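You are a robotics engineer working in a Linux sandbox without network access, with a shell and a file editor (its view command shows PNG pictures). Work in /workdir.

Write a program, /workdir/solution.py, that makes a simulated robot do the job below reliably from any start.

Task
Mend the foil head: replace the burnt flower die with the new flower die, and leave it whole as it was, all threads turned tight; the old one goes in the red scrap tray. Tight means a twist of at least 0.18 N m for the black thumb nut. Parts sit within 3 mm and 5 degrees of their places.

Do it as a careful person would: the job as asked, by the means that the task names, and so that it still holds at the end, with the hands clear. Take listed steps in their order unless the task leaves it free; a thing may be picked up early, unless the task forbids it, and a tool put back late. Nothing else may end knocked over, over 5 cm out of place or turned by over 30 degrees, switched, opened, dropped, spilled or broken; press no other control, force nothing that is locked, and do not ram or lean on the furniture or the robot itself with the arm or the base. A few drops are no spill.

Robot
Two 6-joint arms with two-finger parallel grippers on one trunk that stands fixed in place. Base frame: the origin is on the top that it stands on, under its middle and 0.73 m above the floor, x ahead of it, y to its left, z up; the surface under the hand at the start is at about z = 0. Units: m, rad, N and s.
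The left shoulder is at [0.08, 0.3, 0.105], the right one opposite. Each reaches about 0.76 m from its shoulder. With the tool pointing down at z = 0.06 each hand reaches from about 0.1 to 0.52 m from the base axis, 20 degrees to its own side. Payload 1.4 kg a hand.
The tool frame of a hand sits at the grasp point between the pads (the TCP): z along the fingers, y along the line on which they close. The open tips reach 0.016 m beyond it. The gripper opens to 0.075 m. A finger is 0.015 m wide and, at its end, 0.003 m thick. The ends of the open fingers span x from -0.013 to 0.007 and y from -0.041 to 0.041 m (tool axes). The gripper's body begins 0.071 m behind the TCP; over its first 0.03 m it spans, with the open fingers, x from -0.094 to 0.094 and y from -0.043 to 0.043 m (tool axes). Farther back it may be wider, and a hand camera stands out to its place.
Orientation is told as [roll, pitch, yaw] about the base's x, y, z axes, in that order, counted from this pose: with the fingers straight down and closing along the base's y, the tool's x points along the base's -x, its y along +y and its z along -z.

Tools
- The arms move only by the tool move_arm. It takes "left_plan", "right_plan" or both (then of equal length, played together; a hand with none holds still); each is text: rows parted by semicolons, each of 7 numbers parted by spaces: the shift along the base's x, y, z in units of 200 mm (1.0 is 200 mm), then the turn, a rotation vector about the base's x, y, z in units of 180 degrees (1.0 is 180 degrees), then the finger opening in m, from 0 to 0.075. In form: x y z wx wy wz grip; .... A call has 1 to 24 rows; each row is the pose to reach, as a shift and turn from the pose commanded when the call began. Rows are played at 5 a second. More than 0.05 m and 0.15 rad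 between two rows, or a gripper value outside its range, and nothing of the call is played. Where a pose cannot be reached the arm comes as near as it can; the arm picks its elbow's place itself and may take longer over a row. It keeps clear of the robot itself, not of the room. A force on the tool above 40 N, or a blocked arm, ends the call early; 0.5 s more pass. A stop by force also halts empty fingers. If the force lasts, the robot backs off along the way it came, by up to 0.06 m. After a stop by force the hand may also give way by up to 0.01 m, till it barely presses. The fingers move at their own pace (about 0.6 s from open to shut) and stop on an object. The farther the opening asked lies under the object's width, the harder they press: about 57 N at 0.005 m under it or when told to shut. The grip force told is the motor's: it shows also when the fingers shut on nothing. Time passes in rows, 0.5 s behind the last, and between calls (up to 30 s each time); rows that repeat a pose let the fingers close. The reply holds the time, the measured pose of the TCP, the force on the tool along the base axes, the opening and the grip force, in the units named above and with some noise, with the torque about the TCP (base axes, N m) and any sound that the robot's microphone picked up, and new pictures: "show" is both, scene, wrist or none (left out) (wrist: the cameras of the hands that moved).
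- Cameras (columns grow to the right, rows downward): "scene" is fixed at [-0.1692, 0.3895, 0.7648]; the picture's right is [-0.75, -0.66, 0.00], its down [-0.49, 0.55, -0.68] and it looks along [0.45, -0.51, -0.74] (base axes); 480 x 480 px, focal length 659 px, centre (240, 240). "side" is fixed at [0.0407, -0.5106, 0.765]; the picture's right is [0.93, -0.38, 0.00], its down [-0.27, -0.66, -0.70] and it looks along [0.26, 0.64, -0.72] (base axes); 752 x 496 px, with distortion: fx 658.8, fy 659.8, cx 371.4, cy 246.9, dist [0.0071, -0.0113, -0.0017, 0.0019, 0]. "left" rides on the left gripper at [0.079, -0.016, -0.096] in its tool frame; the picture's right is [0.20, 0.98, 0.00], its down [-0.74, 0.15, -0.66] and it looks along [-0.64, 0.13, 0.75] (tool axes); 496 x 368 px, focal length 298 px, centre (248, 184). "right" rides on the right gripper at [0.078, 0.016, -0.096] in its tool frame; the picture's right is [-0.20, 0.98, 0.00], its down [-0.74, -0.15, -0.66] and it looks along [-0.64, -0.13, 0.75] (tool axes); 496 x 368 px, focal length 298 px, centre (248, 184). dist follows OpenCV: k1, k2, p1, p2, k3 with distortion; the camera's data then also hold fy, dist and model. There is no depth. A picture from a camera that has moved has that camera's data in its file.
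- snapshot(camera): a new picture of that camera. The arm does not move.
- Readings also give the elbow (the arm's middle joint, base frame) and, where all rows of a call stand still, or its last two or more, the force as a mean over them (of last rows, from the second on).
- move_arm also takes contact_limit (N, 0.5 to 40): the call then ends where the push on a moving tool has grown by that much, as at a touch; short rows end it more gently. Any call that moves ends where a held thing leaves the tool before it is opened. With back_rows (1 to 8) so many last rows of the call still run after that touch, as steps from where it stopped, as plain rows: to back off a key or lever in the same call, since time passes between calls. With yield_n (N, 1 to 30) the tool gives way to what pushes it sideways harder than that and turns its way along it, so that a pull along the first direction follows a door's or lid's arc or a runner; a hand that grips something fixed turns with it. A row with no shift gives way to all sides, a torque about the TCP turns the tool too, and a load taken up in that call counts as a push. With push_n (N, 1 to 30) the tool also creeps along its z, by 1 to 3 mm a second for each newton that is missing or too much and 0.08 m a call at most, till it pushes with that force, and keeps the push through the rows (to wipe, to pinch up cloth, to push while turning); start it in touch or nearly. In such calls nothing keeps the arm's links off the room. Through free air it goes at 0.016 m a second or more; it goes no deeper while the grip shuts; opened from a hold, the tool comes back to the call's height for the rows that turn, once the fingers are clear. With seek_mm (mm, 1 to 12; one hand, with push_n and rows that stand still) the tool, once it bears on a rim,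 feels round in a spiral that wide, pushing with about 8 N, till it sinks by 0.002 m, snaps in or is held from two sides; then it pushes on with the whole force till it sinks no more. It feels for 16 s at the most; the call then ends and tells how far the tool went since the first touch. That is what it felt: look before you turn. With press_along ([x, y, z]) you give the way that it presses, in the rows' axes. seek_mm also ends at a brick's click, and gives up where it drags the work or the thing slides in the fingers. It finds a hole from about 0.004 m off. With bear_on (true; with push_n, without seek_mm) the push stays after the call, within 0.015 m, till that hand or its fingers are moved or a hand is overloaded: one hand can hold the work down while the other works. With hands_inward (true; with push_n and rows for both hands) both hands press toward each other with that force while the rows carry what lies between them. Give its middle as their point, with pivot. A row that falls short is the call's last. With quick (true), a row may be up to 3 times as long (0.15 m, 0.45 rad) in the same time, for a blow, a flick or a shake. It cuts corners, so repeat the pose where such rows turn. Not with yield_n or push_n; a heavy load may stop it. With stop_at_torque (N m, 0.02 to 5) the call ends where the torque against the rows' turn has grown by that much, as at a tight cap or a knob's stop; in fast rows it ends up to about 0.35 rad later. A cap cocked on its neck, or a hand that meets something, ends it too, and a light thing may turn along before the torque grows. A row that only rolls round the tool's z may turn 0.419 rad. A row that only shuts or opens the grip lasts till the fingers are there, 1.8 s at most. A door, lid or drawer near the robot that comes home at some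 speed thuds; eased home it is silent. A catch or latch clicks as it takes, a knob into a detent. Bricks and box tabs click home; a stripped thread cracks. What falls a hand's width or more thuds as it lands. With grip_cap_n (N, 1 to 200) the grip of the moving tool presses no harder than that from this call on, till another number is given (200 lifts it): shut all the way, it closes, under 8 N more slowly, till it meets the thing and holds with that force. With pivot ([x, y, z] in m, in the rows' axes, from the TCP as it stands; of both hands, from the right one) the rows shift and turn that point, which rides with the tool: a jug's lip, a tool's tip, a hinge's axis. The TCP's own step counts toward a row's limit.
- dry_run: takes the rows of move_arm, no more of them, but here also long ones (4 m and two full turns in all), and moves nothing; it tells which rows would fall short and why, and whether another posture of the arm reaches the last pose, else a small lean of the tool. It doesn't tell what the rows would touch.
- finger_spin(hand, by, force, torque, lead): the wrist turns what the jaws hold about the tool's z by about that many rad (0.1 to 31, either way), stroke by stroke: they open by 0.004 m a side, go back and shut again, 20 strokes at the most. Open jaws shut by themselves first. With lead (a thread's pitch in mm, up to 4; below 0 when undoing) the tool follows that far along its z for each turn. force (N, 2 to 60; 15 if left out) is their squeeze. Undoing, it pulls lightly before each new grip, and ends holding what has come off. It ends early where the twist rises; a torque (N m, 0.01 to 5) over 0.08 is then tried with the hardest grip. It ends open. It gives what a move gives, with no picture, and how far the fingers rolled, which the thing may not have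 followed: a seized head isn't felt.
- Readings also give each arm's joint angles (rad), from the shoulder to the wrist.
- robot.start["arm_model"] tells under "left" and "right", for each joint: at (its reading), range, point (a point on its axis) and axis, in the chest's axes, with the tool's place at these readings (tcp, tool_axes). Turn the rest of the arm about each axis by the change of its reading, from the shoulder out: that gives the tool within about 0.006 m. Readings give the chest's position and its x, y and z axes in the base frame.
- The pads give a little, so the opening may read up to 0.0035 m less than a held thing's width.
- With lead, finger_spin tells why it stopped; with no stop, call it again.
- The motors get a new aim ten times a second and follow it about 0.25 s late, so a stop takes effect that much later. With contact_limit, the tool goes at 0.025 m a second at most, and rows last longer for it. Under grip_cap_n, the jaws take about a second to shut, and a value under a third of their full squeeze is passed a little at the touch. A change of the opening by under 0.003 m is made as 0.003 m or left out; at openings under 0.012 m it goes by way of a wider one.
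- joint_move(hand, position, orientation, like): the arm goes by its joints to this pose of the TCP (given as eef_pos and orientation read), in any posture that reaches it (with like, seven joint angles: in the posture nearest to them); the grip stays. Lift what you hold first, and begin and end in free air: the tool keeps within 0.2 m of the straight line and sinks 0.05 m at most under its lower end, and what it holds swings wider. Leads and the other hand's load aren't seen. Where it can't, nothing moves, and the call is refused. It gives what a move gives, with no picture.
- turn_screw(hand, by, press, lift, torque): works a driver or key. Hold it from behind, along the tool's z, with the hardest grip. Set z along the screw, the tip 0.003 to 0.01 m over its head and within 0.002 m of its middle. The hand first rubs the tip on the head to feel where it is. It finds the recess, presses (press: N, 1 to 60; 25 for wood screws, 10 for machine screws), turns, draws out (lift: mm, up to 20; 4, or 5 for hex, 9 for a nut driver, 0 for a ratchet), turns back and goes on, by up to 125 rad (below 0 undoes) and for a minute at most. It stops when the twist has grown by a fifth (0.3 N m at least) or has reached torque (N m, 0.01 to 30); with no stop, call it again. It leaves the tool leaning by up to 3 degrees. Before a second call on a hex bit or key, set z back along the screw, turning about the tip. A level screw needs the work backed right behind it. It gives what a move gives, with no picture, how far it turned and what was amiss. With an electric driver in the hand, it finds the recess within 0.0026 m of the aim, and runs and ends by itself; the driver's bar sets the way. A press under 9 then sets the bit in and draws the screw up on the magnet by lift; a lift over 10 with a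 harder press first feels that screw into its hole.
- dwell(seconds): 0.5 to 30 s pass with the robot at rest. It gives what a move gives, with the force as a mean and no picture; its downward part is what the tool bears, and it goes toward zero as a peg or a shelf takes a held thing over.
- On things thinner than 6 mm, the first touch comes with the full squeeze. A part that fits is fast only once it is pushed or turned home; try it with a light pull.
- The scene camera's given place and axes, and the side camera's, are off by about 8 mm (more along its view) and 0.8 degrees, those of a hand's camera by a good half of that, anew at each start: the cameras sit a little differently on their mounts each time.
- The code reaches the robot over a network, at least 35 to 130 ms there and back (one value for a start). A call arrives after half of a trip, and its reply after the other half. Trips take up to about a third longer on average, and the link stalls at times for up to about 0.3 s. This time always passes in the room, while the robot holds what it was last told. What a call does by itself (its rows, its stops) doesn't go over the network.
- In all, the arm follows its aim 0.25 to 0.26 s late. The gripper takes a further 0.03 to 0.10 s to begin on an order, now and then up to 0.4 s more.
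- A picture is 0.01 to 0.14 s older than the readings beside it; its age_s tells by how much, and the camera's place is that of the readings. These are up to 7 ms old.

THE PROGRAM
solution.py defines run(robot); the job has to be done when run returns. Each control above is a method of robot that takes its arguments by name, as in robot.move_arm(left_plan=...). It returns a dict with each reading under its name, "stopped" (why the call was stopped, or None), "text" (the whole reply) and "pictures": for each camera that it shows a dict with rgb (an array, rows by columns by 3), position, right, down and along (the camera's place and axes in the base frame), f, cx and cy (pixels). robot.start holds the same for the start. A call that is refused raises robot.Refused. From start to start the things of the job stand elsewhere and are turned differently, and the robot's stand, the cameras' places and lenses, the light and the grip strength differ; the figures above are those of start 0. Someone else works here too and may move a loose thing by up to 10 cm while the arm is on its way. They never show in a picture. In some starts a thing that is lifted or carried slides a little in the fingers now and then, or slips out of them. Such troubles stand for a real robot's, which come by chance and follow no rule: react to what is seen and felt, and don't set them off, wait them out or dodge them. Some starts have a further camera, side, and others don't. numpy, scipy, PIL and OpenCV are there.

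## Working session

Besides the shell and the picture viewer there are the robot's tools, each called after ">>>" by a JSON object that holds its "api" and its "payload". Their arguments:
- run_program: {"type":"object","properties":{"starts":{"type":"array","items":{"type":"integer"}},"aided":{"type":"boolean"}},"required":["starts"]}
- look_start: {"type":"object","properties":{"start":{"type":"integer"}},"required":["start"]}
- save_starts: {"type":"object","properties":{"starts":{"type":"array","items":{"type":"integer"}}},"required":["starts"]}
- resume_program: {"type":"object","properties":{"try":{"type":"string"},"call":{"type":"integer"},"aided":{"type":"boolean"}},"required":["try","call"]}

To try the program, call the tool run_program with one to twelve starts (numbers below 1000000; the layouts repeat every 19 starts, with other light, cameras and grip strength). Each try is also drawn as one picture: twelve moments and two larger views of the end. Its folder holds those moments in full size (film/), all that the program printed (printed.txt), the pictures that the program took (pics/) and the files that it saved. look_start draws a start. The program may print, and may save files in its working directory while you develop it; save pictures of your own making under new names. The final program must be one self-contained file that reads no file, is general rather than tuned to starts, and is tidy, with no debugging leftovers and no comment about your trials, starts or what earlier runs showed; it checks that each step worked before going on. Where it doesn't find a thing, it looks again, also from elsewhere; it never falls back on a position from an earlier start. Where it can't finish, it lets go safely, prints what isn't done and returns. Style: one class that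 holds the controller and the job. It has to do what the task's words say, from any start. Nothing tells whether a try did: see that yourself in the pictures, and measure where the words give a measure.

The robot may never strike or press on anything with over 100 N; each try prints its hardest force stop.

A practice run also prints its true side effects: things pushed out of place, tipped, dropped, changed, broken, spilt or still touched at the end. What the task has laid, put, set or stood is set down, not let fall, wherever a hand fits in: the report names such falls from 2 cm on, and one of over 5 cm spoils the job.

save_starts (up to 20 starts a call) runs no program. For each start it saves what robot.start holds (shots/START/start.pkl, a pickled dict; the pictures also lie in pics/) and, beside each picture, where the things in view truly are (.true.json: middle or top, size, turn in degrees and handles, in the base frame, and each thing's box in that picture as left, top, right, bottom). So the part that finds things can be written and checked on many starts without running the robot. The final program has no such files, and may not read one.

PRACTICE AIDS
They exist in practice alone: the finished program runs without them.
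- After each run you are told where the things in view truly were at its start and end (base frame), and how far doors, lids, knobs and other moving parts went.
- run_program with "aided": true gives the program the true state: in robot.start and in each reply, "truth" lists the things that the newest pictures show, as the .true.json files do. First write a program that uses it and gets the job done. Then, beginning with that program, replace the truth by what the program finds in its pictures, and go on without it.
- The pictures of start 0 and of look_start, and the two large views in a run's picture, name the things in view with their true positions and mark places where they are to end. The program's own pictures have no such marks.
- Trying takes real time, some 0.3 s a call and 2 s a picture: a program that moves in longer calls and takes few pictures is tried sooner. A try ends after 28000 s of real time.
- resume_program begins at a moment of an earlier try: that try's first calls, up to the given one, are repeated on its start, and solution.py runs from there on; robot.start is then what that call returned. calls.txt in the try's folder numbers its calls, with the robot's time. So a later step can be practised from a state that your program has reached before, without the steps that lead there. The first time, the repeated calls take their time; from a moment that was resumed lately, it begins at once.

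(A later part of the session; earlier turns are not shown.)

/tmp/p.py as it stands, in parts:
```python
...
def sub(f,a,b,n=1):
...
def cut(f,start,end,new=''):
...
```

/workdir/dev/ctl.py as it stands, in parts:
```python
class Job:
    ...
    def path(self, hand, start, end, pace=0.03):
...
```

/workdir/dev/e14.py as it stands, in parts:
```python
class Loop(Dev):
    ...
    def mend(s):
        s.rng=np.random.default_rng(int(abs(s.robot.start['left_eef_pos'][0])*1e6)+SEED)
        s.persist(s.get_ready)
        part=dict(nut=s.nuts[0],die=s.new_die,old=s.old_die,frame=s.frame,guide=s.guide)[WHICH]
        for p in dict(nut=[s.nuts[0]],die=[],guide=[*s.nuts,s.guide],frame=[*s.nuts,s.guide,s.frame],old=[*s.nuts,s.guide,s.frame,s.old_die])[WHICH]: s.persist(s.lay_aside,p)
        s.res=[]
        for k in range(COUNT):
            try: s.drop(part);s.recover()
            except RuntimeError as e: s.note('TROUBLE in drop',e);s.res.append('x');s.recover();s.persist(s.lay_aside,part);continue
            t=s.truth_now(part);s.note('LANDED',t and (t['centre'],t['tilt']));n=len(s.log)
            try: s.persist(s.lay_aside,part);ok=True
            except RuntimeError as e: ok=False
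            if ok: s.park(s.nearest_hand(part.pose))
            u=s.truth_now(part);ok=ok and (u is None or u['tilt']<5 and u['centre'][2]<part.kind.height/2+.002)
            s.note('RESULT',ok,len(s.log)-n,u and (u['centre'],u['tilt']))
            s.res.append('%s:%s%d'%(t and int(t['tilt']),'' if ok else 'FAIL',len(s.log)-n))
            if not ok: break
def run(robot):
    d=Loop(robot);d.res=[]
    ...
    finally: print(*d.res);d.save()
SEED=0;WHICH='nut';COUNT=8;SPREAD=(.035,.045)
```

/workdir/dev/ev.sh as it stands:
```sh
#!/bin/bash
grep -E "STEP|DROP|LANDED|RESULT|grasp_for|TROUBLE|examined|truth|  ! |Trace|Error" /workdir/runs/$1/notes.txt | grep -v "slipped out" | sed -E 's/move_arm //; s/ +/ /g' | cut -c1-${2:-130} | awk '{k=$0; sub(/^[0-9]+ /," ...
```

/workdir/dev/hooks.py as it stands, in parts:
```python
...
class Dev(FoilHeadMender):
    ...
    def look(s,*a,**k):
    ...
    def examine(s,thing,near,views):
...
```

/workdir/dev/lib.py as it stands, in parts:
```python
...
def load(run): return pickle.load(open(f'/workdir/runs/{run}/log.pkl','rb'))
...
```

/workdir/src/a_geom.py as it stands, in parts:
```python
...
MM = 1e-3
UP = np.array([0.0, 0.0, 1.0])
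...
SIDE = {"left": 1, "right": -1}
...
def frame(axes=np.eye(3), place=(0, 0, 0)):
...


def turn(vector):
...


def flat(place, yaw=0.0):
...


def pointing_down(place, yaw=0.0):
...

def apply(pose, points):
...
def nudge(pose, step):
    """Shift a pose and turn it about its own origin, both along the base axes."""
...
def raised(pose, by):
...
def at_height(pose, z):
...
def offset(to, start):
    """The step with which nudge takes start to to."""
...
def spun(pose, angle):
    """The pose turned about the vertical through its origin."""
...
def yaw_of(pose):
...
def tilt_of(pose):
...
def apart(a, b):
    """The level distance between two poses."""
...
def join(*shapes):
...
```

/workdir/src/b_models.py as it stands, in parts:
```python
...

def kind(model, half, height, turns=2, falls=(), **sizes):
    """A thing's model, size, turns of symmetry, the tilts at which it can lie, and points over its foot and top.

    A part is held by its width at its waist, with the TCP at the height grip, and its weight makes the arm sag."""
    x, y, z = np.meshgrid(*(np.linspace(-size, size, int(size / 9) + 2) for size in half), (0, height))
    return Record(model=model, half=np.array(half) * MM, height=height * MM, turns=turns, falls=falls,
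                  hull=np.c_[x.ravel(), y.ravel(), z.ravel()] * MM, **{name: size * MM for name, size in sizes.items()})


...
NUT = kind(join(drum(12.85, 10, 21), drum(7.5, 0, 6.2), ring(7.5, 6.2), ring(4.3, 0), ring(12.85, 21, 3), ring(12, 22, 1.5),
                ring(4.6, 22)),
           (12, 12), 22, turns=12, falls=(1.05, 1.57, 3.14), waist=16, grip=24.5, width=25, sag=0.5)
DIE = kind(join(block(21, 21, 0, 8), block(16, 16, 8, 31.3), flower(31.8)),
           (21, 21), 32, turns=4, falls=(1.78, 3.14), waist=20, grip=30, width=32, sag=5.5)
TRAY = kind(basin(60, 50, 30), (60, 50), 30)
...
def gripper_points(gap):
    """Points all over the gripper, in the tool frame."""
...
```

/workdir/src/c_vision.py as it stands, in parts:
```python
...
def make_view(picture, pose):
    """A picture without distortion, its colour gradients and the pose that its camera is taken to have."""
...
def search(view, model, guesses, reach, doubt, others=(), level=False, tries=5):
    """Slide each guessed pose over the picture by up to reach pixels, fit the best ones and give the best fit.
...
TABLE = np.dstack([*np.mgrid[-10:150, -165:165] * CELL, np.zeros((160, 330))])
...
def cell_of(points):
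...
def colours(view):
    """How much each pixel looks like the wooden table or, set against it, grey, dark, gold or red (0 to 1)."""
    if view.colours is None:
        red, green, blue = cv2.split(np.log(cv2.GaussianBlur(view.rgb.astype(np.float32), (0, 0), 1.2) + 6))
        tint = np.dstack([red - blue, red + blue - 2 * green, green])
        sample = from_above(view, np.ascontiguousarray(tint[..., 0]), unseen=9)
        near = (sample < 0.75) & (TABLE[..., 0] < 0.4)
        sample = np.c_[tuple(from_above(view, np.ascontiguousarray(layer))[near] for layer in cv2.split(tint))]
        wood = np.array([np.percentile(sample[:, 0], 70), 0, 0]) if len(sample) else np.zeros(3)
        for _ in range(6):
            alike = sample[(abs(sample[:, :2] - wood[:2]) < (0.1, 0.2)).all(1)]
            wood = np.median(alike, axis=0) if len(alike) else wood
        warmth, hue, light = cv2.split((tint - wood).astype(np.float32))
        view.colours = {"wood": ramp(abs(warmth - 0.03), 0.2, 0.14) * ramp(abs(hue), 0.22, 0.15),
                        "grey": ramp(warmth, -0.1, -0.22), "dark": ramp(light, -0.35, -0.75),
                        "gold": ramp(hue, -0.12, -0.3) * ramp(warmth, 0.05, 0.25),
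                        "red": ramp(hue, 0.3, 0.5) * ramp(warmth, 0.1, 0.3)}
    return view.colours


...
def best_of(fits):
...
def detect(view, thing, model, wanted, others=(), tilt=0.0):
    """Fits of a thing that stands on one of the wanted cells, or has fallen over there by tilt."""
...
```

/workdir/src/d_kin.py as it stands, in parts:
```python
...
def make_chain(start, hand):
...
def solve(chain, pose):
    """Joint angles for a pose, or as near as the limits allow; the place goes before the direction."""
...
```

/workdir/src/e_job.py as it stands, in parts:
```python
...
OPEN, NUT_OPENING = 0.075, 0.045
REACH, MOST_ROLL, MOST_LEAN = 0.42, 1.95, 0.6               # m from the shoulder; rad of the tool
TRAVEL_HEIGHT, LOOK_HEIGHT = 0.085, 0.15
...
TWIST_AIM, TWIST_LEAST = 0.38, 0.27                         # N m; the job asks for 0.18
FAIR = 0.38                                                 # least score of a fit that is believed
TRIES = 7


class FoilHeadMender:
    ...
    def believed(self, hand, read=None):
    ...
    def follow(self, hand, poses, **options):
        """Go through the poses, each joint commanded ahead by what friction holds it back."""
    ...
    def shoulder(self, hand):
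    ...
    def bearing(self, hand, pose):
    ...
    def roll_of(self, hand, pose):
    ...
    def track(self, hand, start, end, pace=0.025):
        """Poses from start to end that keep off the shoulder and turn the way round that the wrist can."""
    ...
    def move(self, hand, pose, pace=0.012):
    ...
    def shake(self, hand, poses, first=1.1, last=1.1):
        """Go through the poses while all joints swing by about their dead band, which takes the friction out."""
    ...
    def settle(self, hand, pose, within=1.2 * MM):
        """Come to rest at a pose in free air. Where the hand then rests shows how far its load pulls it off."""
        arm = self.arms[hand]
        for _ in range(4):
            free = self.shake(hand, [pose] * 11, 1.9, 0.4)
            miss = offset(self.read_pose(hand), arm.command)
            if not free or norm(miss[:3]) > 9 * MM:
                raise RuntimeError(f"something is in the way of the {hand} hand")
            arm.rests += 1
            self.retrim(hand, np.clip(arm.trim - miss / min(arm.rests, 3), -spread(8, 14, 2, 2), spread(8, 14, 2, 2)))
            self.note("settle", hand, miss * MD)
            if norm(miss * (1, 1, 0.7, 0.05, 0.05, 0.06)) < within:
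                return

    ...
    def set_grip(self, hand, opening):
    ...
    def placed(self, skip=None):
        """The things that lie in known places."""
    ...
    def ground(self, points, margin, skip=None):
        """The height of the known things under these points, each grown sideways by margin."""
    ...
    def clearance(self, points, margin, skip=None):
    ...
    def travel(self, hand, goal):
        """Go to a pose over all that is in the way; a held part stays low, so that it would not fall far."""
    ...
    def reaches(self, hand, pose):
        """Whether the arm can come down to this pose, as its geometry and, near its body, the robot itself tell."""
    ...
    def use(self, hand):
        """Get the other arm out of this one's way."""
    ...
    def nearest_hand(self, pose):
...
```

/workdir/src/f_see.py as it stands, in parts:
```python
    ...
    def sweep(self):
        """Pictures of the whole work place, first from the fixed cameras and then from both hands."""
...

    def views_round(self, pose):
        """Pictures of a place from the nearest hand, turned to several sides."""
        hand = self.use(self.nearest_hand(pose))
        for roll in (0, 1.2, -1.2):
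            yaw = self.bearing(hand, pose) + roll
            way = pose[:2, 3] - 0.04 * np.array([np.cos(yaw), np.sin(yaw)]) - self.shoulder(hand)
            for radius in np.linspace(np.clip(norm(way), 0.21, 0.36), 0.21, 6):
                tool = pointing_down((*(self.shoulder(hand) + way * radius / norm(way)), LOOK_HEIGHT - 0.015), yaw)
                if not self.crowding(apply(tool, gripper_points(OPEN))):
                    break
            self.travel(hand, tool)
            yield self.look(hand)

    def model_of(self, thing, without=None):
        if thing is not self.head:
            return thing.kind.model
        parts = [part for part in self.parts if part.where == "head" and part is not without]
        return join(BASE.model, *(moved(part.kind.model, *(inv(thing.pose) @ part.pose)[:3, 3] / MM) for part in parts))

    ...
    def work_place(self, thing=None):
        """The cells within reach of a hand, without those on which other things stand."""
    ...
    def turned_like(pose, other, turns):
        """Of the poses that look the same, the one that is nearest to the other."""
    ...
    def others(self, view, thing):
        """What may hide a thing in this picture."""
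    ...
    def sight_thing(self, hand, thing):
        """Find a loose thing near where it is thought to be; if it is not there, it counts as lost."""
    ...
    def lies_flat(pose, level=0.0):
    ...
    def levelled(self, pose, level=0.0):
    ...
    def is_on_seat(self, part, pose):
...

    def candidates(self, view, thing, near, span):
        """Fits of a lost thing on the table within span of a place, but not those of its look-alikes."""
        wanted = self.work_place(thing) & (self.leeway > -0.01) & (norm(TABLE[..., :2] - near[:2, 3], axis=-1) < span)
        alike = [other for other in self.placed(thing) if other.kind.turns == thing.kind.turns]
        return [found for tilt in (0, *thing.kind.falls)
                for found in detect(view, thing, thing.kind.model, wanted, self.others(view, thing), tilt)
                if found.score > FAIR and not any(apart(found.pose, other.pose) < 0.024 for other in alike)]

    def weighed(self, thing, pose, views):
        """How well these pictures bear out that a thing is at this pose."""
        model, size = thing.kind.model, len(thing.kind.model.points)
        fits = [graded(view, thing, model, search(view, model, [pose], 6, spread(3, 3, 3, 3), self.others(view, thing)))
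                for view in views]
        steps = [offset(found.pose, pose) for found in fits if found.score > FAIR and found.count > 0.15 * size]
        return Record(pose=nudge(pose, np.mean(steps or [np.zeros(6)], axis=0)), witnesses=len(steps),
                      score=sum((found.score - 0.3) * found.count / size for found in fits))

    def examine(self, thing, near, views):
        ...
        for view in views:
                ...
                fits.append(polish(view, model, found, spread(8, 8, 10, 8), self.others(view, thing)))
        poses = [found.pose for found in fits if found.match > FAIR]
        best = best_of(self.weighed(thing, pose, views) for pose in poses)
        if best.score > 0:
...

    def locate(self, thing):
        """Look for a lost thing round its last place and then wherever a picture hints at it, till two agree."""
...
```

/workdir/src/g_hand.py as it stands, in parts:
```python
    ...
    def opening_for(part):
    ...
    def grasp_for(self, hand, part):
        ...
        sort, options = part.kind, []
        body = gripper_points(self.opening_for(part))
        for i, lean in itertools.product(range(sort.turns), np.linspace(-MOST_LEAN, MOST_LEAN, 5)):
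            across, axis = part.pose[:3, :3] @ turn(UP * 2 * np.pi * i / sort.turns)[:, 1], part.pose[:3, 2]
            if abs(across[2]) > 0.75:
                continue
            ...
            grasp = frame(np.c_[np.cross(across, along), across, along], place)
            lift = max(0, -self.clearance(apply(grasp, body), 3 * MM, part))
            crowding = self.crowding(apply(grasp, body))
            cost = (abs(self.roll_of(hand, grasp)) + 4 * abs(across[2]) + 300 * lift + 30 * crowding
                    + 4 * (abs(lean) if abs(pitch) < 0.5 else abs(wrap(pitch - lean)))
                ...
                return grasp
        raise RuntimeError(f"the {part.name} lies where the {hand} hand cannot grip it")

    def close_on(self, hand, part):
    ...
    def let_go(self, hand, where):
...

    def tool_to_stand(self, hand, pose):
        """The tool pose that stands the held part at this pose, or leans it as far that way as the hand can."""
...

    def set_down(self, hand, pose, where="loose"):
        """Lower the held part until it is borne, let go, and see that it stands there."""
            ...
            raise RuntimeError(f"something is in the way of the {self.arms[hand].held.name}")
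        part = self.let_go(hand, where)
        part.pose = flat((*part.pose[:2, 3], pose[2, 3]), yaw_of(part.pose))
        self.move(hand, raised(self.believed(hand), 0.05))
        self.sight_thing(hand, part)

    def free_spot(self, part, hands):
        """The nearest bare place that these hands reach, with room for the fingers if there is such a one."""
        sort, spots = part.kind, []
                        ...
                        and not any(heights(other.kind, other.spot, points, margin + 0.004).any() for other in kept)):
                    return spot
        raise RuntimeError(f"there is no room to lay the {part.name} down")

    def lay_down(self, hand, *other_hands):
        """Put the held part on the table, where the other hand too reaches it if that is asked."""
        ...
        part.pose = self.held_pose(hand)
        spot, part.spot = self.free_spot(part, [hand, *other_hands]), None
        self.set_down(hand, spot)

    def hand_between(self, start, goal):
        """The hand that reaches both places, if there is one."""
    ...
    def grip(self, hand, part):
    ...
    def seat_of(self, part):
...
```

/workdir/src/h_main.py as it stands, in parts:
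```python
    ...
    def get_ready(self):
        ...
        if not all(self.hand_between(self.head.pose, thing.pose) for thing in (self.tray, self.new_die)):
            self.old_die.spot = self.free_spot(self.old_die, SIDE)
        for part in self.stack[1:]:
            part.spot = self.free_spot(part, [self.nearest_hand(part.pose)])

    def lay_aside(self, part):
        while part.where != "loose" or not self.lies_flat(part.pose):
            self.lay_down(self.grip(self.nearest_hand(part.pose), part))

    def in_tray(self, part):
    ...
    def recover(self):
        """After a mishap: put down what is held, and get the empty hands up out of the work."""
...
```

>>> {"api": "run_program", "payload": {"starts": [67,68,69,70], "aided": true}}

```text
start 67: the program ran to its end; ended at 521 s after 212 calls; force stops 0; side effects: none; picture: runs/025_start67/film.png
truly, at the start (base frame, m): new flower die middle [0.208, -0.187, 0.016], turned 3.0 degrees; black die frame middle [0.26, 0.02, 0.029], turned -90.0 degrees; silver foil guide middle [0.26, 0.02, 0.04], turned -90.0 degrees; black thumb nut middle [0.26, 0.084, 0.055], turned -90.0 degrees; black thumb nut middle [0.26, -0.044, 0.055], turned -90.0 degrees; burnt flower die middle [0.26, 0.02, 0.032], turned -90.0 degrees; scrap top [0.253, 0.255, 0.004], turned -74.0 degrees; red scrap tray middle [0.253, 0.255, 0.015], turned -74.0 degrees; foil head leaflet middle [0.562, 0.152, 0.133], turned -92.0 degrees; white mouth seal middle [0.3, -0.545, 0.006], turned 90.0 degrees; orange shoulder ring middle [0.205, -0.565, 0.007], turned 90.0 degrees; silvered glass liner middle [0.315, -0.64, 0.078], turned 90.0 degrees; black liner cushion middle [0.205, -0.655, 0.01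], turned 90.0 degrees
truly, at the end (base frame, m): new flower die middle [0.208, -0.187, 0.016], turned 3.0 degrees; black die frame middle [0.26, 0.02, 0.029], turned -90.0 degrees; silver foil guide middle [0.26, 0.02, 0.04], turned -90.0 degrees; black thumb nut middle [0.26, 0.084, 0.055], turned -90.0 degrees; burnt flower die middle [0.26, 0.02, 0.032], turned -90.0 degrees; scrap top [0.253, 0.255, 0.004], turned -74.0 degrees; white mouth seal middle [0.3, -0.545, 0.006], turned 90.0 degrees; red scrap tray middle [0.253, 0.255, 0.015], turned -74.0 degrees; silvered glass liner middle [0.315, -0.64, 0.078], turned 90.0 degrees; black liner cushion middle [0.205, -0.655, 0.01], turned 90.0 degrees
0:9 90:FAIL36

start 68: the program ran to its end; ended at 504 s after 210 calls; force stops 0; side effects: none; picture: runs/025_start68/film.png
truly, at the start (base frame, m): new flower die middle [0.316, -0.271, 0.016], turned -102.0 degrees; black die frame middle [0.31, 0.02, 0.029], turned -90.0 degrees; silver foil guide middle [0.31, 0.02, 0.04], turned -90.0 degrees; black thumb nut middle [0.31, 0.084, 0.055], turned -90.0 degrees; black thumb nut middle [0.31, -0.044, 0.055], turned -90.0 degrees; burnt flower die middle [0.31, 0.02, 0.032], turned -90.0 degrees; scrap top [0.332, 0.27, 0.004], turned -69.0 degrees; red scrap tray middle [0.332, 0.27, 0.015], turned -69.0 degrees; foil head leaflet middle [0.535, 0.132, 0.133], turned -88.0 degrees; white mouth seal middle [0.35, -0.545, 0.006], turned 90.0 degrees; black liner cushion middle [0.255, -0.655, 0.01], turned 90.0 degrees
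truly, at the end (base frame, m): new flower die middle [0.316, -0.271, 0.016], turned -102.0 degrees; black die frame middle [0.31, 0.02, 0.029], turned -90.0 degrees; silver foil guide middle [0.31, 0.02, 0.04], turned -90.0 degrees; black thumb nut middle [0.31, 0.084, 0.055], turned -90.0 degrees; black thumb nut middle [0.351, -0.189, 0.013], turned 150.0 degrees; burnt flower die middle [0.31, 0.02, 0.032], turned -90.0 degrees; scrap top [0.332, 0.27, 0.004], turned -69.0 degrees; red scrap tray middle [0.332, 0.27, 0.015], turned -69.0 degrees; orange shoulder ring middle [0.255, -0.565, 0.007], turned 90.0 degrees; white mouth seal middle [0.35, -0.545, 0.006], turned 90.0 degrees; foil head leaflet middle [0.535, 0.132, 0.133], turned -88.0 degrees; silvered glass liner middle [0.365, -0.64, 0.078], turned 90.0 degrees; black liner cushion middle [0.255, -0.655, 0.01], turned 90.0 degrees
0:9 180:FAIL37

start 69: the program ran to its end; ended at 456 s after 203 calls; force stops 0; side effects: dh nut1 on the floor; picture: runs/025_start69/film.png
truly, at the start (base frame, m): new flower die middle [0.402, 0.008, 0.016], turned -39.0 degrees; black die frame middle [0.26, -0.08, 0.029], turned -90.0 degrees; silver foil guide middle [0.26, -0.08, 0.04], turned -90.0 degrees; black thumb nut middle [0.26, -0.016, 0.055], turned -90.0 degrees; black thumb nut middle [0.26, -0.144, 0.055], turned -90.0 degrees; burnt flower die middle [0.26, -0.08, 0.032], turned -90.0 degrees; scrap top [0.148, 0.152, 0.004], turned -125.0 degrees; foil head leaflet middle [0.561, -0.05, 0.133], turned -89.0 degrees; red scrap tray middle [0.148, 0.152, 0.015], turned -125.0 degrees; white mouth seal middle [0.3, -0.645, 0.006], turned 90.0 degrees; orange shoulder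 ring middle [0.205, -0.665, 0.007], turned 90.0 degrees
truly, at the end (base frame, m): new flower die middle [0.402, 0.008, 0.016], turned -39.0 degrees; black die frame middle [0.26, -0.08, 0.029], turned -90.0 degrees; silver foil guide middle [0.26, -0.08, 0.04], turned -90.0 degrees; black thumb nut middle [0.26, -0.016, 0.055], turned -90.0 degrees; burnt flower die middle [0.26, -0.08, 0.032], turned -90.0 degrees; scrap top [0.148, 0.152, 0.004], turned -125.0 degrees; foil head leaflet middle [0.561, -0.05, 0.133], turned -89.0 degrees; red scrap tray middle [0.148, 0.152, 0.015], turned -125.0 degrees; white mouth seal middle [0.3, -0.645, 0.006], turned 90.0 degrees; orange shoulder ring middle [0.205, -0.665, 0.007], turned 90.0 degrees; silvered glass liner middle [0.315, -0.74, 0.078], turned 90.0 degrees
90:FAIL42

start 70: the program ran to its end; ended at 479 s after 200 calls; force stops 0; side effects: none; picture: runs/025_start70/film.png
truly, at the start (base frame, m): new flower die middle [0.163, 0.147, 0.016], turned -36.0 degrees; black die frame middle [0.31, 0.07, 0.029], turned -90.0 degrees; silver foil guide middle [0.31, 0.07, 0.04], turned -90.0 degrees; black thumb nut middle [0.31, 0.134, 0.055], turned -90.0 degrees; black thumb nut middle [0.31, 0.006, 0.055], turned -90.0 degrees; burnt flower die middle [0.31, 0.07, 0.032], turned -90.0 degrees; scrap top [0.241, 0.268, 0.004], turned -65.0 degrees; red scrap tray middle [0.241, 0.268, 0.015], turned -65.0 degrees; white mouth seal middle [0.35, -0.495, 0.006], turned 90.0 degrees; foil head leaflet middle [0.485, 0.066, 0.133], turned -90.0 degrees; orange shoulder ring middle [0.255, -0.515, 0.007], turned 90.0 degrees
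truly, at the end (base frame, m): new flower die middle [0.163, 0.147, 0.016], turned -36.0 degrees; black die frame middle [0.31, 0.07, 0.029], turned -90.0 degrees; silver foil guide middle [0.31, 0.07, 0.04], turned -90.0 degrees; black thumb nut middle [0.31, 0.134, 0.055], turned -90.0 degrees; black thumb nut middle [0.359, 0.097, 0.013], turned -34.0 degrees; burnt flower die middle [0.31, 0.07, 0.032], turned -90.0 degrees; scrap top [0.241, 0.268, 0.004], turned -65.0 degrees; foil head leaflet middle [0.489, 0.066, 0.133], turned -89.0 degrees; red scrap tray middle [0.241, 0.268, 0.015], turned -65.0 degrees; orange shoulder ring middle [0.255, -0.515, 0.007], turned 90.0 degrees; white mouth seal middle [0.35, -0.495, 0.006], turned 90.0 degrees; silvered glass liner middle [0.365, -0.59, 0.078], turned 90.0 degrees
90:FAIL43
```

```bash
cd /workdir; for s in 67 68 69 70; do echo == $s; bash dev/ev.sh 025_start$s 170 | grep -v "  truth"; done
```

```text
== 67
143 DROP thumb nut [202.2 -91.3 71.6]
148 LANDED ([0.198, -0.081, 0.011], 0)
154 examined thumb nut 230 40 1.19 3 [200.3 -92.6 1.9] 1.2
154 truth [([0.26, 0.084, 0.055], -90.0, 0), ([0.198, -0.081, 0.011], -68.0, 0)]
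157 RESULT True 9 ([0.198, -0.081, 0.011], 0)
171 DROP thumb nut [263.6 -64.7 76.1]
176 LANDED ([0.248, -0.693, 0.013], 90)
182 examined thumb nut 2244 8 0.0714 1 [254.6 2.7 44.6] 85.7
189 examined thumb nut 2371 10 0.0416 0 [284.4 177.9 8.6] 56.6
195 examined thumb nut 1156 8 0.13 1 [242.5 317.3 14.5] 104
201 examined thumb nut 1674 11 0.0732 1 [65.2 303.4 11.3] 92.5
204 TROUBLE the left hand did not get to where it was sent
205 ! left None ["left hand out of reach, approached as far as the arm can: row 17 (row 17: the arm would meet the robot's body; short by 0.004 m and 0.017 rad)"]
205 TROUBLE the left hand did not get to where it was sent
206 ! left None ["left hand out of reach, approached as far as the arm can: row 1 (row 1: the arm would meet the robot's body; short by 0.003 m and 0.087 rad)"]
206 TROUBLE the left hand did not get to where it was sent
207 ! left None ["left hand out of reach, approached as far as the arm can: row 1 (row 1: the arm would meet the robot's body; short by 0.004 m and 0.087 rad)"]
207 TROUBLE the left hand did not get to where it was sent
208 ! left None ["left hand out of reach, approached as far as the arm can: row 1 (row 1: the arm would meet the robot's body; short by 0.003 m and 0.087 rad)"]
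208 TROUBLE the left hand did not get to where it was sent
209 ! left None ["left hand out of reach, approached as far as the arm can: row 1 (row 1: the arm would meet the robot's body; short by 0.004 m and 0.087 rad)"]
209 TROUBLE the left hand did not get to where it was sent
210 ! left None ["left hand out of reach, approached as far as the arm can: row 1 (row 1: the arm would meet the robot's body; short by 0.004 m and 0.087 rad)"]
210 TROUBLE the left hand did not get to where it was sent
212 RESULT False 36 None
== 68
139 DROP thumb nut [251.9 -87.7 69.6]
145 LANDED ([0.25, -0.086, 0.011], 0)
151 examined thumb nut 131 48 1.13 3 [250.3 -91.8 2.4] 1.53
151 truth [([0.31, 0.084, 0.055], -90.0, 0), ([0.25, -0.086, 0.011], -76.0, 0)]
154 RESULT True 9 ([0.25, -0.086, 0.011], 0)
168 DROP thumb nut [314.7 -58.3 76.1]
173 LANDED ([0.34, -0.198, 0.011], 180)
179 examined thumb nut 2256 23 0.324 1 [341.7 -204.0 23.6] 179
185 examined thumb nut 66 41 1.07 3 [341.3 -205.2 21.3] 179
185 truth [([0.31, 0.084, 0.055], -90.0, 0), ([0.34, -0.198, 0.011], 124.0, 180)]
186 grasp_for right part tilt 179 lean 34.4 left 145 roll 0.202 r 0.292
188 grasp_for right part tilt 179 lean 34.4 left 144 roll 0.194 r 0.293
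190 grasp_for right part tilt 179 lean 34.4 left 144 roll 0.218 r 0.292
210 RESULT False 37 ([0.351, -0.189, 0.013], 90)
== 69
155 DROP thumb nut [254.5 -155.5 74.3]
158 ! right None ['heard: thud, thud']
161 LANDED ([-0.117, -0.2, -0.717], 90)
175 examined thumb nut 772 8 0.126 1 [445.6 -66.6 6.3] 60.9
181 examined thumb nut 49 18 0.326 1 [480.1 132.7 9.1] 110
188 examined thumb nut 0 30 0.403 2 [459.3 94.9 5.9] 57.2
188 truth [([0.26, -0.016, 0.055], -90.0, 0)]
189 TROUBLE the thumb nut lies where the left hand cannot grip it
203 RESULT False 42 None
== 70
150 DROP thumb nut [310.0 35.4 76.7]
157 LANDED ([0.359, 0.097, 0.013], 90)
165 examined thumb nut 2384 18 0.405 2 [338.2 89.5 31.1] 51.7
165 truth [([0.31, 0.134, 0.055], -90.0, 0), ([0.359, 0.097, 0.013], -34.0, 90)]
166 grasp_for left part tilt 51.7 lean 3.76 left 51.6 roll 0.593 r 0.358
168 grasp_for left part tilt 59.5 lean 0.492 left 59.5 roll 0.626 r 0.362
170 grasp_for left part tilt 58.3 lean 2.83 left 58.2 roll 0.662 r 0.364
179 TROUBLE the fingers missed the thumb nut
187 examined thumb nut 2139 35 0.765 3 [351.8 88.4 11.7] 90.2
187 truth [([0.31, 0.134, 0.055], -90.0, 0), ([0.359, 0.097, 0.013], -34.0, 90)]
188 TROUBLE the thumb nut lies where the left hand cannot grip it
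200 RESULT False 43 ([0.359, 0.097, 0.013], 90)
```

```bash
cd /workdir; cat > /tmp/k.py <<'EOF'
exec(open('/workdir/dev/lib.py').read())
log=load('025_start67');ch=make_chain(log[0][2],'left');sh=ch.points[0,:2]
print(ch.limits.round(2).tolist())
for r in (.18,.22,.26,.3,.35,.4,.44):
    row=[]
    for roll in (0,.5,1,1.57,1.9):
        ok=[]
        for lean in np.arange(-.9,.91,.15):
            T=pointing_down((sh[0]+r,sh[1],.022),roll)@frame(turn((0,lean,0)))
            s=solve(ch,T);ok.append('#' if s.short<MM and s.lean<.06 else '.')
        row.append(''.join(ok))
    print(r,*row)
for i in range(200,212):
    n,k,o=log[i]
    if n=='move_arm': print(i,o['left_eef_pos'],o['left_orientation'],o['left_joint angles'],k.get('left_plan','')[-70:])
EOF
python3 /tmp/k.py; tail -32 runs/025_start67/notes.txt | grep travel
```

```text
[[-2.54, 2.98], [-1.5, 2.02], [0.07, 3.01], [-1.5, 1.5], [0.07, 3.07], [-2.02, 2.02]]
0.18 ############. ############# ############# ..########### ...##########
0.22 ############. ############. ############# .############ ...##########
0.26 ###########.. ###########.. ############# .############ ...##########
0.3 ##########... ##########... ############. ############# ...##########
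0.35 #########.... #########.... ###########.. ############# ...##########
0.4 ########..... ########..... ##########... ############# ...##########
0.44 #######...... ########..... #########.... ############# ...##########
200 [0.2594, 0.3718, 0.1342] [0.07, -0.033, -1.086] [-0.155, -0.26, 0.0, 2.012, 1.314, 1.562, -1.239] 694 0.07500;-0.04760 0.45101 -0.00285 0.05717 0.00464 -0.76253 0.07500
202 [0.1728, 0.1421, 0.1334] [0.026, 0.08, 3.075] [1.213, -0.452, 0.0, 2.155, 1.381, 1.634, -1.997] 74 0.07500;-0.44008 -1.17005 0.01127 0.03956 -0.01127 -0.69069 0.07500
203 [-0.1226, 0.1913, 0.1375] [0.035, 0.098, 1.409] [2.848, -0.396, 0.0, 2.114, 1.351, 1.642, -2.032] 9 0.07500;-1.45836 0.25228 -0.00505 -0.01613 -0.01498 -0.52089 0.07500
204 [-0.1141, 0.1699, 0.1322] [-0.25, 0.314, 1.22] [2.978, -0.319, 0.0, 2.171, 1.363, 1.962, -2.032] 4 0.07500;0.03867 -0.10441 -0.00483 -0.08521 -0.06311 -0.03054 0.07500
205 [-0.0098, 0.119, 0.1298] [-0.141, 0.129, -3.093] [2.142, -0.044, 0.0, 1.888, 1.485, 1.593, -0.939] 4962 0.07500;1.04480 -0.26611 -0.02088 0.01308 0.11610 0.76821 0.07500
206 [-0.0103, 0.1187, 0.1296] [-0.138, 0.126, -3.089] [2.142, -0.044, 0.0, 1.888, 1.482, 1.592, -0.937] 688 0.07500;1.19261 0.53373 -0.00189 -0.06619 -0.01609 0.64032 0.07500
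207 [-0.0102, 0.1187, 0.1296] [-0.138, 0.126, -3.089] [2.142, -0.044, 0.0, 1.888, 1.482, 1.592, -0.937] 529 0.07500;1.19638 0.53309 -0.00200 -0.06514 -0.01591 0.63966 0.07500
208 [-0.0102, 0.1187, 0.1296] [-0.138, 0.126, -3.089] [2.14, -0.044, 0.0, 1.888, 1.482, 1.59, -0.937] 540 0.07500;1.19580 0.53327 -0.00200 -0.06514 -0.01591 0.63966 0.07500
209 [-0.0102, 0.1186, 0.1297] [-0.138, 0.126, -3.089] [2.14, -0.044, 0.0, 1.888, 1.482, 1.59, -0.937] 540 0.07500;1.19580 0.53327 -0.00200 -0.06514 -0.01591 0.63966 0.07500
210 [-0.0102, 0.1186, 0.1297] [-0.138, 0.126, -3.089] [2.14, -0.044, 0.0, 1.888, 1.482, 1.59, -0.937] 538 0.07500;1.19612 0.53332 -0.00200 -0.06515 -0.01591 0.63966 0.07500
196 travel left [269.0 319.9 135.0] top 137 miss [-0.6 -0.5 -0.7 -0.1 -0.1 0.6]
198 travel left [268.4 274.3 135.0] top 136 miss [-0.4 -1.7 -2.0 -0.2 0.4 0.4]
200 travel left [259.8 364.5 135.0] top 137 miss [-1.4 -0.0 -1.6 0.1 0.3 0.2]
204 travel left [-114.2 182.7 135.0] top 137 miss [-21.4 23.0 0.1 24.2 4.7 -35.3]
205 travel left [250.0 330.0 150.0] top 150 miss [239.8 214.2 14.3 -15.1 -18.2 176.7]
206 travel left [250.0 330.0 150.0] top 150 miss [240.2 214.5 14.5 -14.8 -17.9 176.6]
207 travel left [250.0 330.0 150.0] top 150 miss [240.1 214.5 14.5 -14.8 -17.9 176.6]
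208 travel left [250.0 330.0 150.0] top 150 miss [240.1 214.5 14.5 -14.8 -17.9 176.6]
209 travel left [250.0 330.0 150.0] top 150 miss [240.1 214.6 14.4 -14.8 -17.9 176.6]
210 travel left [250.0 330.0 150.0] top 150 miss [240.1 214.6 14.4 -14.8 -17.9 176.6]
```

```bash
cd /workdir; cp -r src src_v2; cat > /tmp/e.py <<'EOF'
exec(open('/workdir/dev/p.py').read())
# ---- views
cut('src/f_see.py','    def views_round(self, pose):','    def model_of(','''    def views_round(self, pose):
        """Pictures of a place from the nearest hand, turned to several sides."""
        hand = self.use(self.nearest_hand(pose))
        self.set_grip(hand, OPEN)
        for roll in (0, 1.2, -1.2) if self.radius(hand, pose) > 0.19 else (0.9, 1.7, -1.4):
            yaw = self.bearing(hand, pose) + roll
            way = pose[:2, 3] - 0.03 * np.array([np.cos(yaw), np.sin(yaw)]) - self.shoulder(hand)
            way[0] = max(way[0], 0.3 * abs(way[1]))
            for radius in np.linspace(np.clip(norm(way), 0.2, 0.36), 0.2, 6):
                tool = pointing_down((*(self.shoulder(hand) + way * radius / norm(way)), 0.12), yaw)
                if not self.crowding(apply(tool, gripper_points(OPEN))):
                    break
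            self.travel(hand, tool)
            yield self.look(hand)

''')
cut('src/f_see.py','    def candidates(self','    def weighed(','''    def candidates(self, view, thing, near, span):
        """Fits of a lost thing on the table within span of a place."""
        wanted = self.work_place(thing) & (self.leeway > -0.01) & (norm(TABLE[..., :2] - near[:2, 3], axis=-1) < span)
        return [found for tilt in (0, *thing.kind.falls)
                for found in detect(view, thing, thing.kind.model, wanted, self.others(view, thing), tilt)
                if found.score > FAIR and self.possible(thing, found.pose)]

    def possible(self, thing, pose):
        """Whether a thing can rest at this pose: on something, where nothing else stood, and off its look-alikes."""
        points = apply(pose, thing.kind.model.points)
        return (self.leeway[cell_of(points.mean(0))] > -0.005 and self.clearance(points, 3 * MM, thing) < 7 * MM
                and points[:, 2].min() > -7 * MM
                and not any(other.kind is thing.kind and apart(pose, other.pose) < 0.02 for other in self.placed(thing)))

''')
sub('src/f_see.py','''        poses = [found.pose for found in fits if found.match > FAIR]
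''','''        poses = [found.pose for found in fits if found.match > FAIR and self.possible(thing, found.pose)]
''')
s=open('src/f_see.py').read()
s=s[:s.index('    def locate(self, thing):')]+'''    def hints(self, thing):
        """Where to look for a lost thing: at its last place, and then wherever some picture shows the like of it."""
        yield thing.pose
        fits = [found for view in self.sweep() for found in self.candidates(view, thing, thing.pose, 0.5)]
        backing = [sum(other.score ** 3 for other in fits if apart(other.pose, found.pose) < 0.035) for found in fits]
        self.note("hints", [(round(b, 2), (f.pose[:2, 3] / MM).round().tolist()) for b, f in zip(backing, fits)])
        yield from (fits[i].pose for i in np.argsort(backing)[::-1])

    def locate(self, thing):
        """Find a lost thing. The first find that is beyond doubt is taken, else the best on which two pictures agree."""
        thing.where, visited, finds = "lost", [], []
        for place in self.hints(thing):
            while len(visited) < 8 and all(apart(place, pose) > 0.03 for pose in visited):
                visited.append(place)
                found = self.examine(thing, place, list(self.views_round(place)))
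                if found.score > 0.2:
                    place = found.pose
                    finds += [found] * (found.witnesses > 1)
                    if found.score > SURE:
                        break
            if best_of(finds).score > SURE:
                break
        if best_of(finds).score < 0.3:
            raise RuntimeError(f"the {thing.name} is nowhere to be seen")
        pose = best_of(finds).pose if thing.kind.falls else self.turned_like(best_of(finds).pose, thing.pose, 2)
        seated = self.is_on_seat(thing, pose)
        thing.pose = at_height(self.seat_of(thing), pose[2, 3]) if seated else self.levelled(pose)
        thing.where = "head" if seated else "loose"
        self.tell(thing)
'''
open('src/f_see.py','w').write(s)
sub('src/e_job.py','''FAIR = 0.38                                                 # least score of a fit that is believed
''','''FAIR = 0.38                                                 # least score of a fit that is believed
SURE = 0.55                                                 # score, over three pictures, that ends a search
''')
sub('src/e_job.py','0.42, 1.95, 0.6 ','0.42, 1.95, 0.66')
# ---- righting
cut('src/g_hand.py','    def tool_to_stand(self','    def set_down(','''    def room_for(self, tool, opening, skip=None):
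        """How far the gripper at this pose would reach into known things, and in among the others."""
        body = apply(tool, gripper_points(opening))
        return max(0, -self.clearance(body, 3 * MM, skip)), self.crowding(body)

    def tool_to_stand(self, hand, pose):
        """The tool pose that stands the held part at this pose."""
        arm, options = self.arms[hand], []
        if self.slant(hand) > 0.3:
            return self.tool_to_right(hand, pose)[1]
        for i in range(arm.held.kind.turns):
            tool = spun(pose, 2 * np.pi * i / arm.held.kind.turns) @ inv(arm.hold)
            options.append((abs(self.roll_of(hand, tool)) + np.dot(self.room_for(tool, self.opening_for(arm.held)), (100, 30)), i, tool))
        return next((tool for _, _, tool in sorted(options) if self.reaches(hand, tool)), min(options)[2])

    def tool_to_right(self, hand, pose):
        """For a part that sits askew in the fingers: how cramped this place is, and the tool pose to put it there.

        The hand leans so that the part stands, or where it cannot lean that far, so that it lies on its side."""
        arm, options = self.arms[hand], []
        sort, slant = arm.held.kind, np.arctan2(arm.hold[0, 2], -arm.hold[2, 2])
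        lean = slant - np.sign(slant) * 1.65 * (abs(slant) > MOST_LEAN + sort.tipping)
        for roll in (1.2, -1.2):
            level = pointing_down(pose[:3, 3], self.bearing(hand, pose) + roll)
            tools = [level @ frame(turn((0, angle, 0))) for angle in np.clip((lean, -lean), -MOST_LEAN, MOST_LEAN)]
            tools = [raised(tool, pose[2, 3] - apply(tool @ arm.hold, sort.model.points)[:, 2].min()) for tool in tools]
            cramped = np.sum([self.room_for(raised(tool, 3 * MM), self.opening_for(arm.held)) for tool in tools])
            options.append((cramped + MM * (roll * self.roll_of(hand, self.believed(hand)) < 0), tools[0]))
        return min(options, key=lambda option: option[0])

''')
sub('src/g_hand.py','''        part = self.let_go(hand, where)
        part.pose = flat((*part.pose[:2, 3], pose[2, 3]), yaw_of(part.pose))
        self.move(hand, raised(self.believed(hand), 0.05))
        self.sight_thing(hand, part)
''','''        askew, part = self.slant(hand) > 0.3, self.let_go(hand, where)
        part.pose = flat((*part.pose[:2, 3], pose[2, 3]), yaw_of(part.pose))
        self.move(hand, raised(self.believed(hand), 0.05))
        if askew:
            self.locate(part)
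        else:
            self.sight_thing(hand, part)
''')
sub('src/g_hand.py','''    def free_spot(self, part, hands):
        """The nearest bare place that these hands reach, with room for the fingers if there is such a one."""''','''    def free_spots(self, part, hands):
        """The bare places that these hands reach, nearest first, and those with little room for the fingers last."""''')
sub('src/g_hand.py','''                    return spot
        raise RuntimeError(f"there is no room''','''                    yield spot
        raise RuntimeError(f"there is no room''')
sub('src/g_hand.py','''        spot, part.spot = self.free_spot(part, [hand, *other_hands]), None
        self.set_down(hand, spot)
''','''        spots, part.spot = self.free_spots(part, [hand, *other_hands]), None
        if self.slant(hand) > 0.3:
            spots = (spot for i, spot in enumerate(spots) if self.tool_to_right(hand, spot)[0] < (1 + i / 20) * MM)
        self.set_down(hand, next(spots))
''')
sub('src/h_main.py','self.free_spot(self.old_die, SIDE)','next(self.free_spots(self.old_die, SIDE))')
sub('src/h_main.py','self.free_spot(part, [self.nearest_hand(part.pose)])','next(self.free_spots(part, [self.nearest_hand(part.pose)]))')
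sub('src/b_models.py','def kind(model, half, height, turns=2, falls=(), **sizes):','def kind(model, half, height, turns=2, falls=(), tipping=1.0, **sizes):')
sub('src/b_models.py','turns=turns, falls=falls,\n','turns=turns, falls=falls, tipping=tipping,\n')
sub('src/b_models.py','falls=(1.05, 1.57, 3.14), ','falls=(1.57, 3.14), tipping=0.42, ')
sub('src/b_models.py','falls=(1.78, 3.14), ','falls=(1.78, 3.14), tipping=0.8, ')
# ---- dragging
sub('src/g_hand.py','''            lift = max(0, -self.clearance(apply(grasp, body), 3 * MM, part))
            crowding = self.crowding(apply(grasp, body))
''','''            lift, crowding = self.room_for(grasp, self.opening_for(part), part)
''')
sub('src/g_hand.py','''        body = gripper_points(self.opening_for(part))
        for i, lean''','''        for i, lean''')
sub('src/g_hand.py','if abs(across[2]) > 0.75:','if abs(across[2]) > (0.75 if sort.falls else 0.45):')
sub('src/g_hand.py','''        raise RuntimeError(f"the {part.name} lies where the {hand} hand cannot grip it")
''','''        if part.where != "head":
            self.drag_out(hand, part)
        raise RuntimeError(f"the {part.name} lay where the {hand} hand could not grip it")

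    def drag_out(self, hand, part):
        """With the shut fingertips, push a small part out into the open, or draw a plate there by its window."""
        sort, options = part.kind, []
        hull = apply(part.pose, sort.hull)
        for angle, side in itertools.product(np.arange(16) * np.pi / 8, range(4)):
            way = np.array([np.cos(angle), np.sin(angle), 0])
            start = hull.mean(0) - way * (sort.width / 2 + 0.013) if sort.falls else part.pose[:3, 3] + way * 8 * MM
            tools = [pointing_down((*(start + way * far)[:2], 0.023), angle + side * np.pi / 2) for far in (0, 0.03, 0.06)]
            lift, crowding = np.max([self.room_for(tool, 0, part) for tool in tools], axis=0)
            hemmed = sum(np.mean(self.ground(hull + way * far, 0.02, part) > 5 * MM) + 30 * self.crowding(hull + way * far)
                         for far in (0.015, 0.03, 0.05))
            if lift < hull[:, 2].max() - 0.012 and crowding < 0.035:
                cost = hemmed + 30 * (lift + crowding) + 0.1 * abs(self.roll_of(hand, tools[0]))
                options.append((cost + (not sort.falls) * (side % 2 == 0), len(options), [raised(tool, lift) for tool in tools]))
        for _, _, tools in sorted(options):
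            if self.reaches(hand, tools[0]) and self.reaches(hand, tools[-1]):
                self.note("DRAG", part.name, tools[0][:3, 3] / MM, tools[-1][:3, 3] / MM)
                self.travel(hand, raised(tools[0], 0.065))
                self.set_grip(hand, 0.0)
                self.settle(hand, raised(tools[0], 0.05), 2 * MM)
                self.shake(hand, [raised(tools[0], z) for z in np.linspace(0.045, 0, 11)])
                self.follow(hand, self.track(hand, tools[0], tools[-1], 2.5 * MM))
                part.pose, part.where = nudge(part.pose, 0.8 * offset(tools[-1], tools[0])), "lost"
                return
''')
sub('src/h_main.py','''        while part.where != "loose" or not self.lies_flat(part.pose):
            self.lay_down(self.grip(self.nearest_hand(part.pose), part))
''','''        for _ in range(5):
            if part.where == "loose" and self.lies_flat(part.pose):
                return
            self.lay_down(self.grip(self.nearest_hand(part.pose), part))
        raise RuntimeError(f"the {part.name} does not stay upright")
''')
sub('src/g_hand.py','''        for _ in range(4):
            hand = self.hand_between(part.pose, goal)''','''        for _ in range(6):
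            hand = self.hand_between(part.pose, goal)''')
sub('dev/e14.py',"            if not ok: break\n","            if u is None and t is None or u and (u['centre'][2]<-.1 or not ok and s.res[-2:][0].count('FAIL') and len(s.res)>1): break\n            if not ok: s.recover();s.locate(part)\n")
EOF
python3 /tmp/e.py; sed -i 's/STEP|DROP|/STEP|DROP|DRAG|/' dev/ev.sh; sed -i "s/WHICH='nut'/WHICH='guide'/" dev/e14.py; ./mk.sh e14
cat > dev/case.py <<'EOF'
import glob,pickle,sys,os,time
for f in sorted(glob.glob('/workdir/src/[a-d]_*.py')): exec(open(f).read())
exec(''.join(open(f).read()+'\n' for f in sorted(glob.glob('/workdir/src/[e-h]_*.py'))))
exec(open('/workdir/dev/hooks.py').read())
sys.path.insert(0,'/workdir/dev')
from mont import montage
class Off(FoilHeadMender):
    def note(s,*a): s.notes.append(a)
    def show(s,*a): pass
    def tell(s,*a): pass
    def learn(s,*a): pass
START=pickle.load(open('/workdir/runs/025_start67/log.pkl','rb'))[0][2]
def case(f):
    c=pickle.load(open(f,'rb'));s=Off(Record(start=START));s.notes=[]
    T=[s.head,s.tray,*s.parts]
    for t,(p,w) in zip(T,c['things']): t.pose,t.where=p,w
    s.leeway=c['leeway'];vs=[]
    for rgb,pose,focal,centre,op,hand,tool,read in c['views']:
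        v=make_view(dict(rgb=rgb,f=focal[0],cx=centre[0]+.5,cy=centre[1]+.5),pose);v.open=op.copy();v.hand,v.tool,v.read=hand,tool,read;vs.append(v)
    thing=T[c['which']];tr=c['truth']
    if thing.kind is NUT:
        o=[n for n in s.nuts if n is not thing][0];tr=[t for t in tr if norm(np.array(t['centre'][:2])-o.pose[:2,3])>.022]
    m=re.search(r'init foil head \[(\S+) (\S+)\]',open(os.path.dirname(f)+'/notes.txt').read())
    true=Record(centre=np.array(tr[-1]['centre'])+np.array([float(m[1]),float(m[2]),0])*MM,tilt=tr[-1]['tilt'],yaw=tr[-1]['yaw']) if tr else None
    return s,thing,c['near'],vs,true
def judge(thing,pose,true):
    if true is None: return 'none'
    d=norm(apply(pose,UP*thing.kind.height/2)-true.centre)*1e3;dt=np.degrees(tilt_of(pose))-true.tilt
    return '%s d%.0f dt%.0f'%('ok' if d<7 and abs(dt)<12 else 'WRONG',d,dt)
if __name__=='__main__':
    for pat in sys.argv[1:]:
        for f in sorted(glob.glob('/workdir/runs/'+pat)):
            s,thing,near,vs,true=case(f);t0=time.time();b=s.examine(thing,near,vs)
            print(f[14:-4],thing.name,true and ((true.centre*1e3).round().tolist(),true.tilt,'off %d'%(norm(true.centre[:2]-near[:2,3])*1e3)),'->',*(['%.2f'%b.score,b.witnesses,judge(thing,b.pose,true)] if b.score>0 else ['nothing']),'%.0fs'%(time.time()-t0),flush=True)
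EOF
python3 dev/case.py '025_*/case*.pkl'
```

```text
025_start67/case154 thumb nut ([201.0, -91.0, 11.0], 0, 'off 32') -> 1.19 3 ok d2 dt1 7s
025_start67/case182 thumb nut ([251.0, -702.0, 13.0], 90, 'off 644') -> nothing 9s
025_start67/case189 thumb nut ([251.0, -702.0, 13.0], 90, 'off 704') -> 0.11 1 WRONG d717 dt23 10s
025_start67/case195 thumb nut None -> 0.13 1 none 8s
025_start67/case201 thumb nut None -> 0.32 2 none 8s
025_start68/case151 thumb nut ([252.0, -90.0, 11.0], 0, 'off 29') -> 1.13 3 ok d3 dt2 7s
025_start68/case179 thumb nut ([342.0, -202.0, 11.0], 180, 'off 150') -> 0.32 1 ok d3 dt-1 10s
025_start68/case185 thumb nut ([342.0, -202.0, 11.0], 180, 'off 2') -> 1.07 3 ok d4 dt-1 7s
025_start69/case167 thumb nut ([-72.0, -217.0, -717.0], 90, 'off 331') -> nothing 9s
025_start69/case175 thumb nut None -> 0.00 1 none 7s
025_start69/case181 thumb nut None -> 0.23 1 none 6s
025_start69/case188 thumb nut None -> 0.32 2 none 5s
025_start70/case165 thumb nut ([358.0, 96.0, 13.0], 90, 'off 85') -> 0.41 2 WRONG d28 dt-38 10s
025_start70/case187 thumb nut ([358.0, 96.0, 13.0], 90, 'off 16') -> 0.76 3 ok d2 dt0 10s
```

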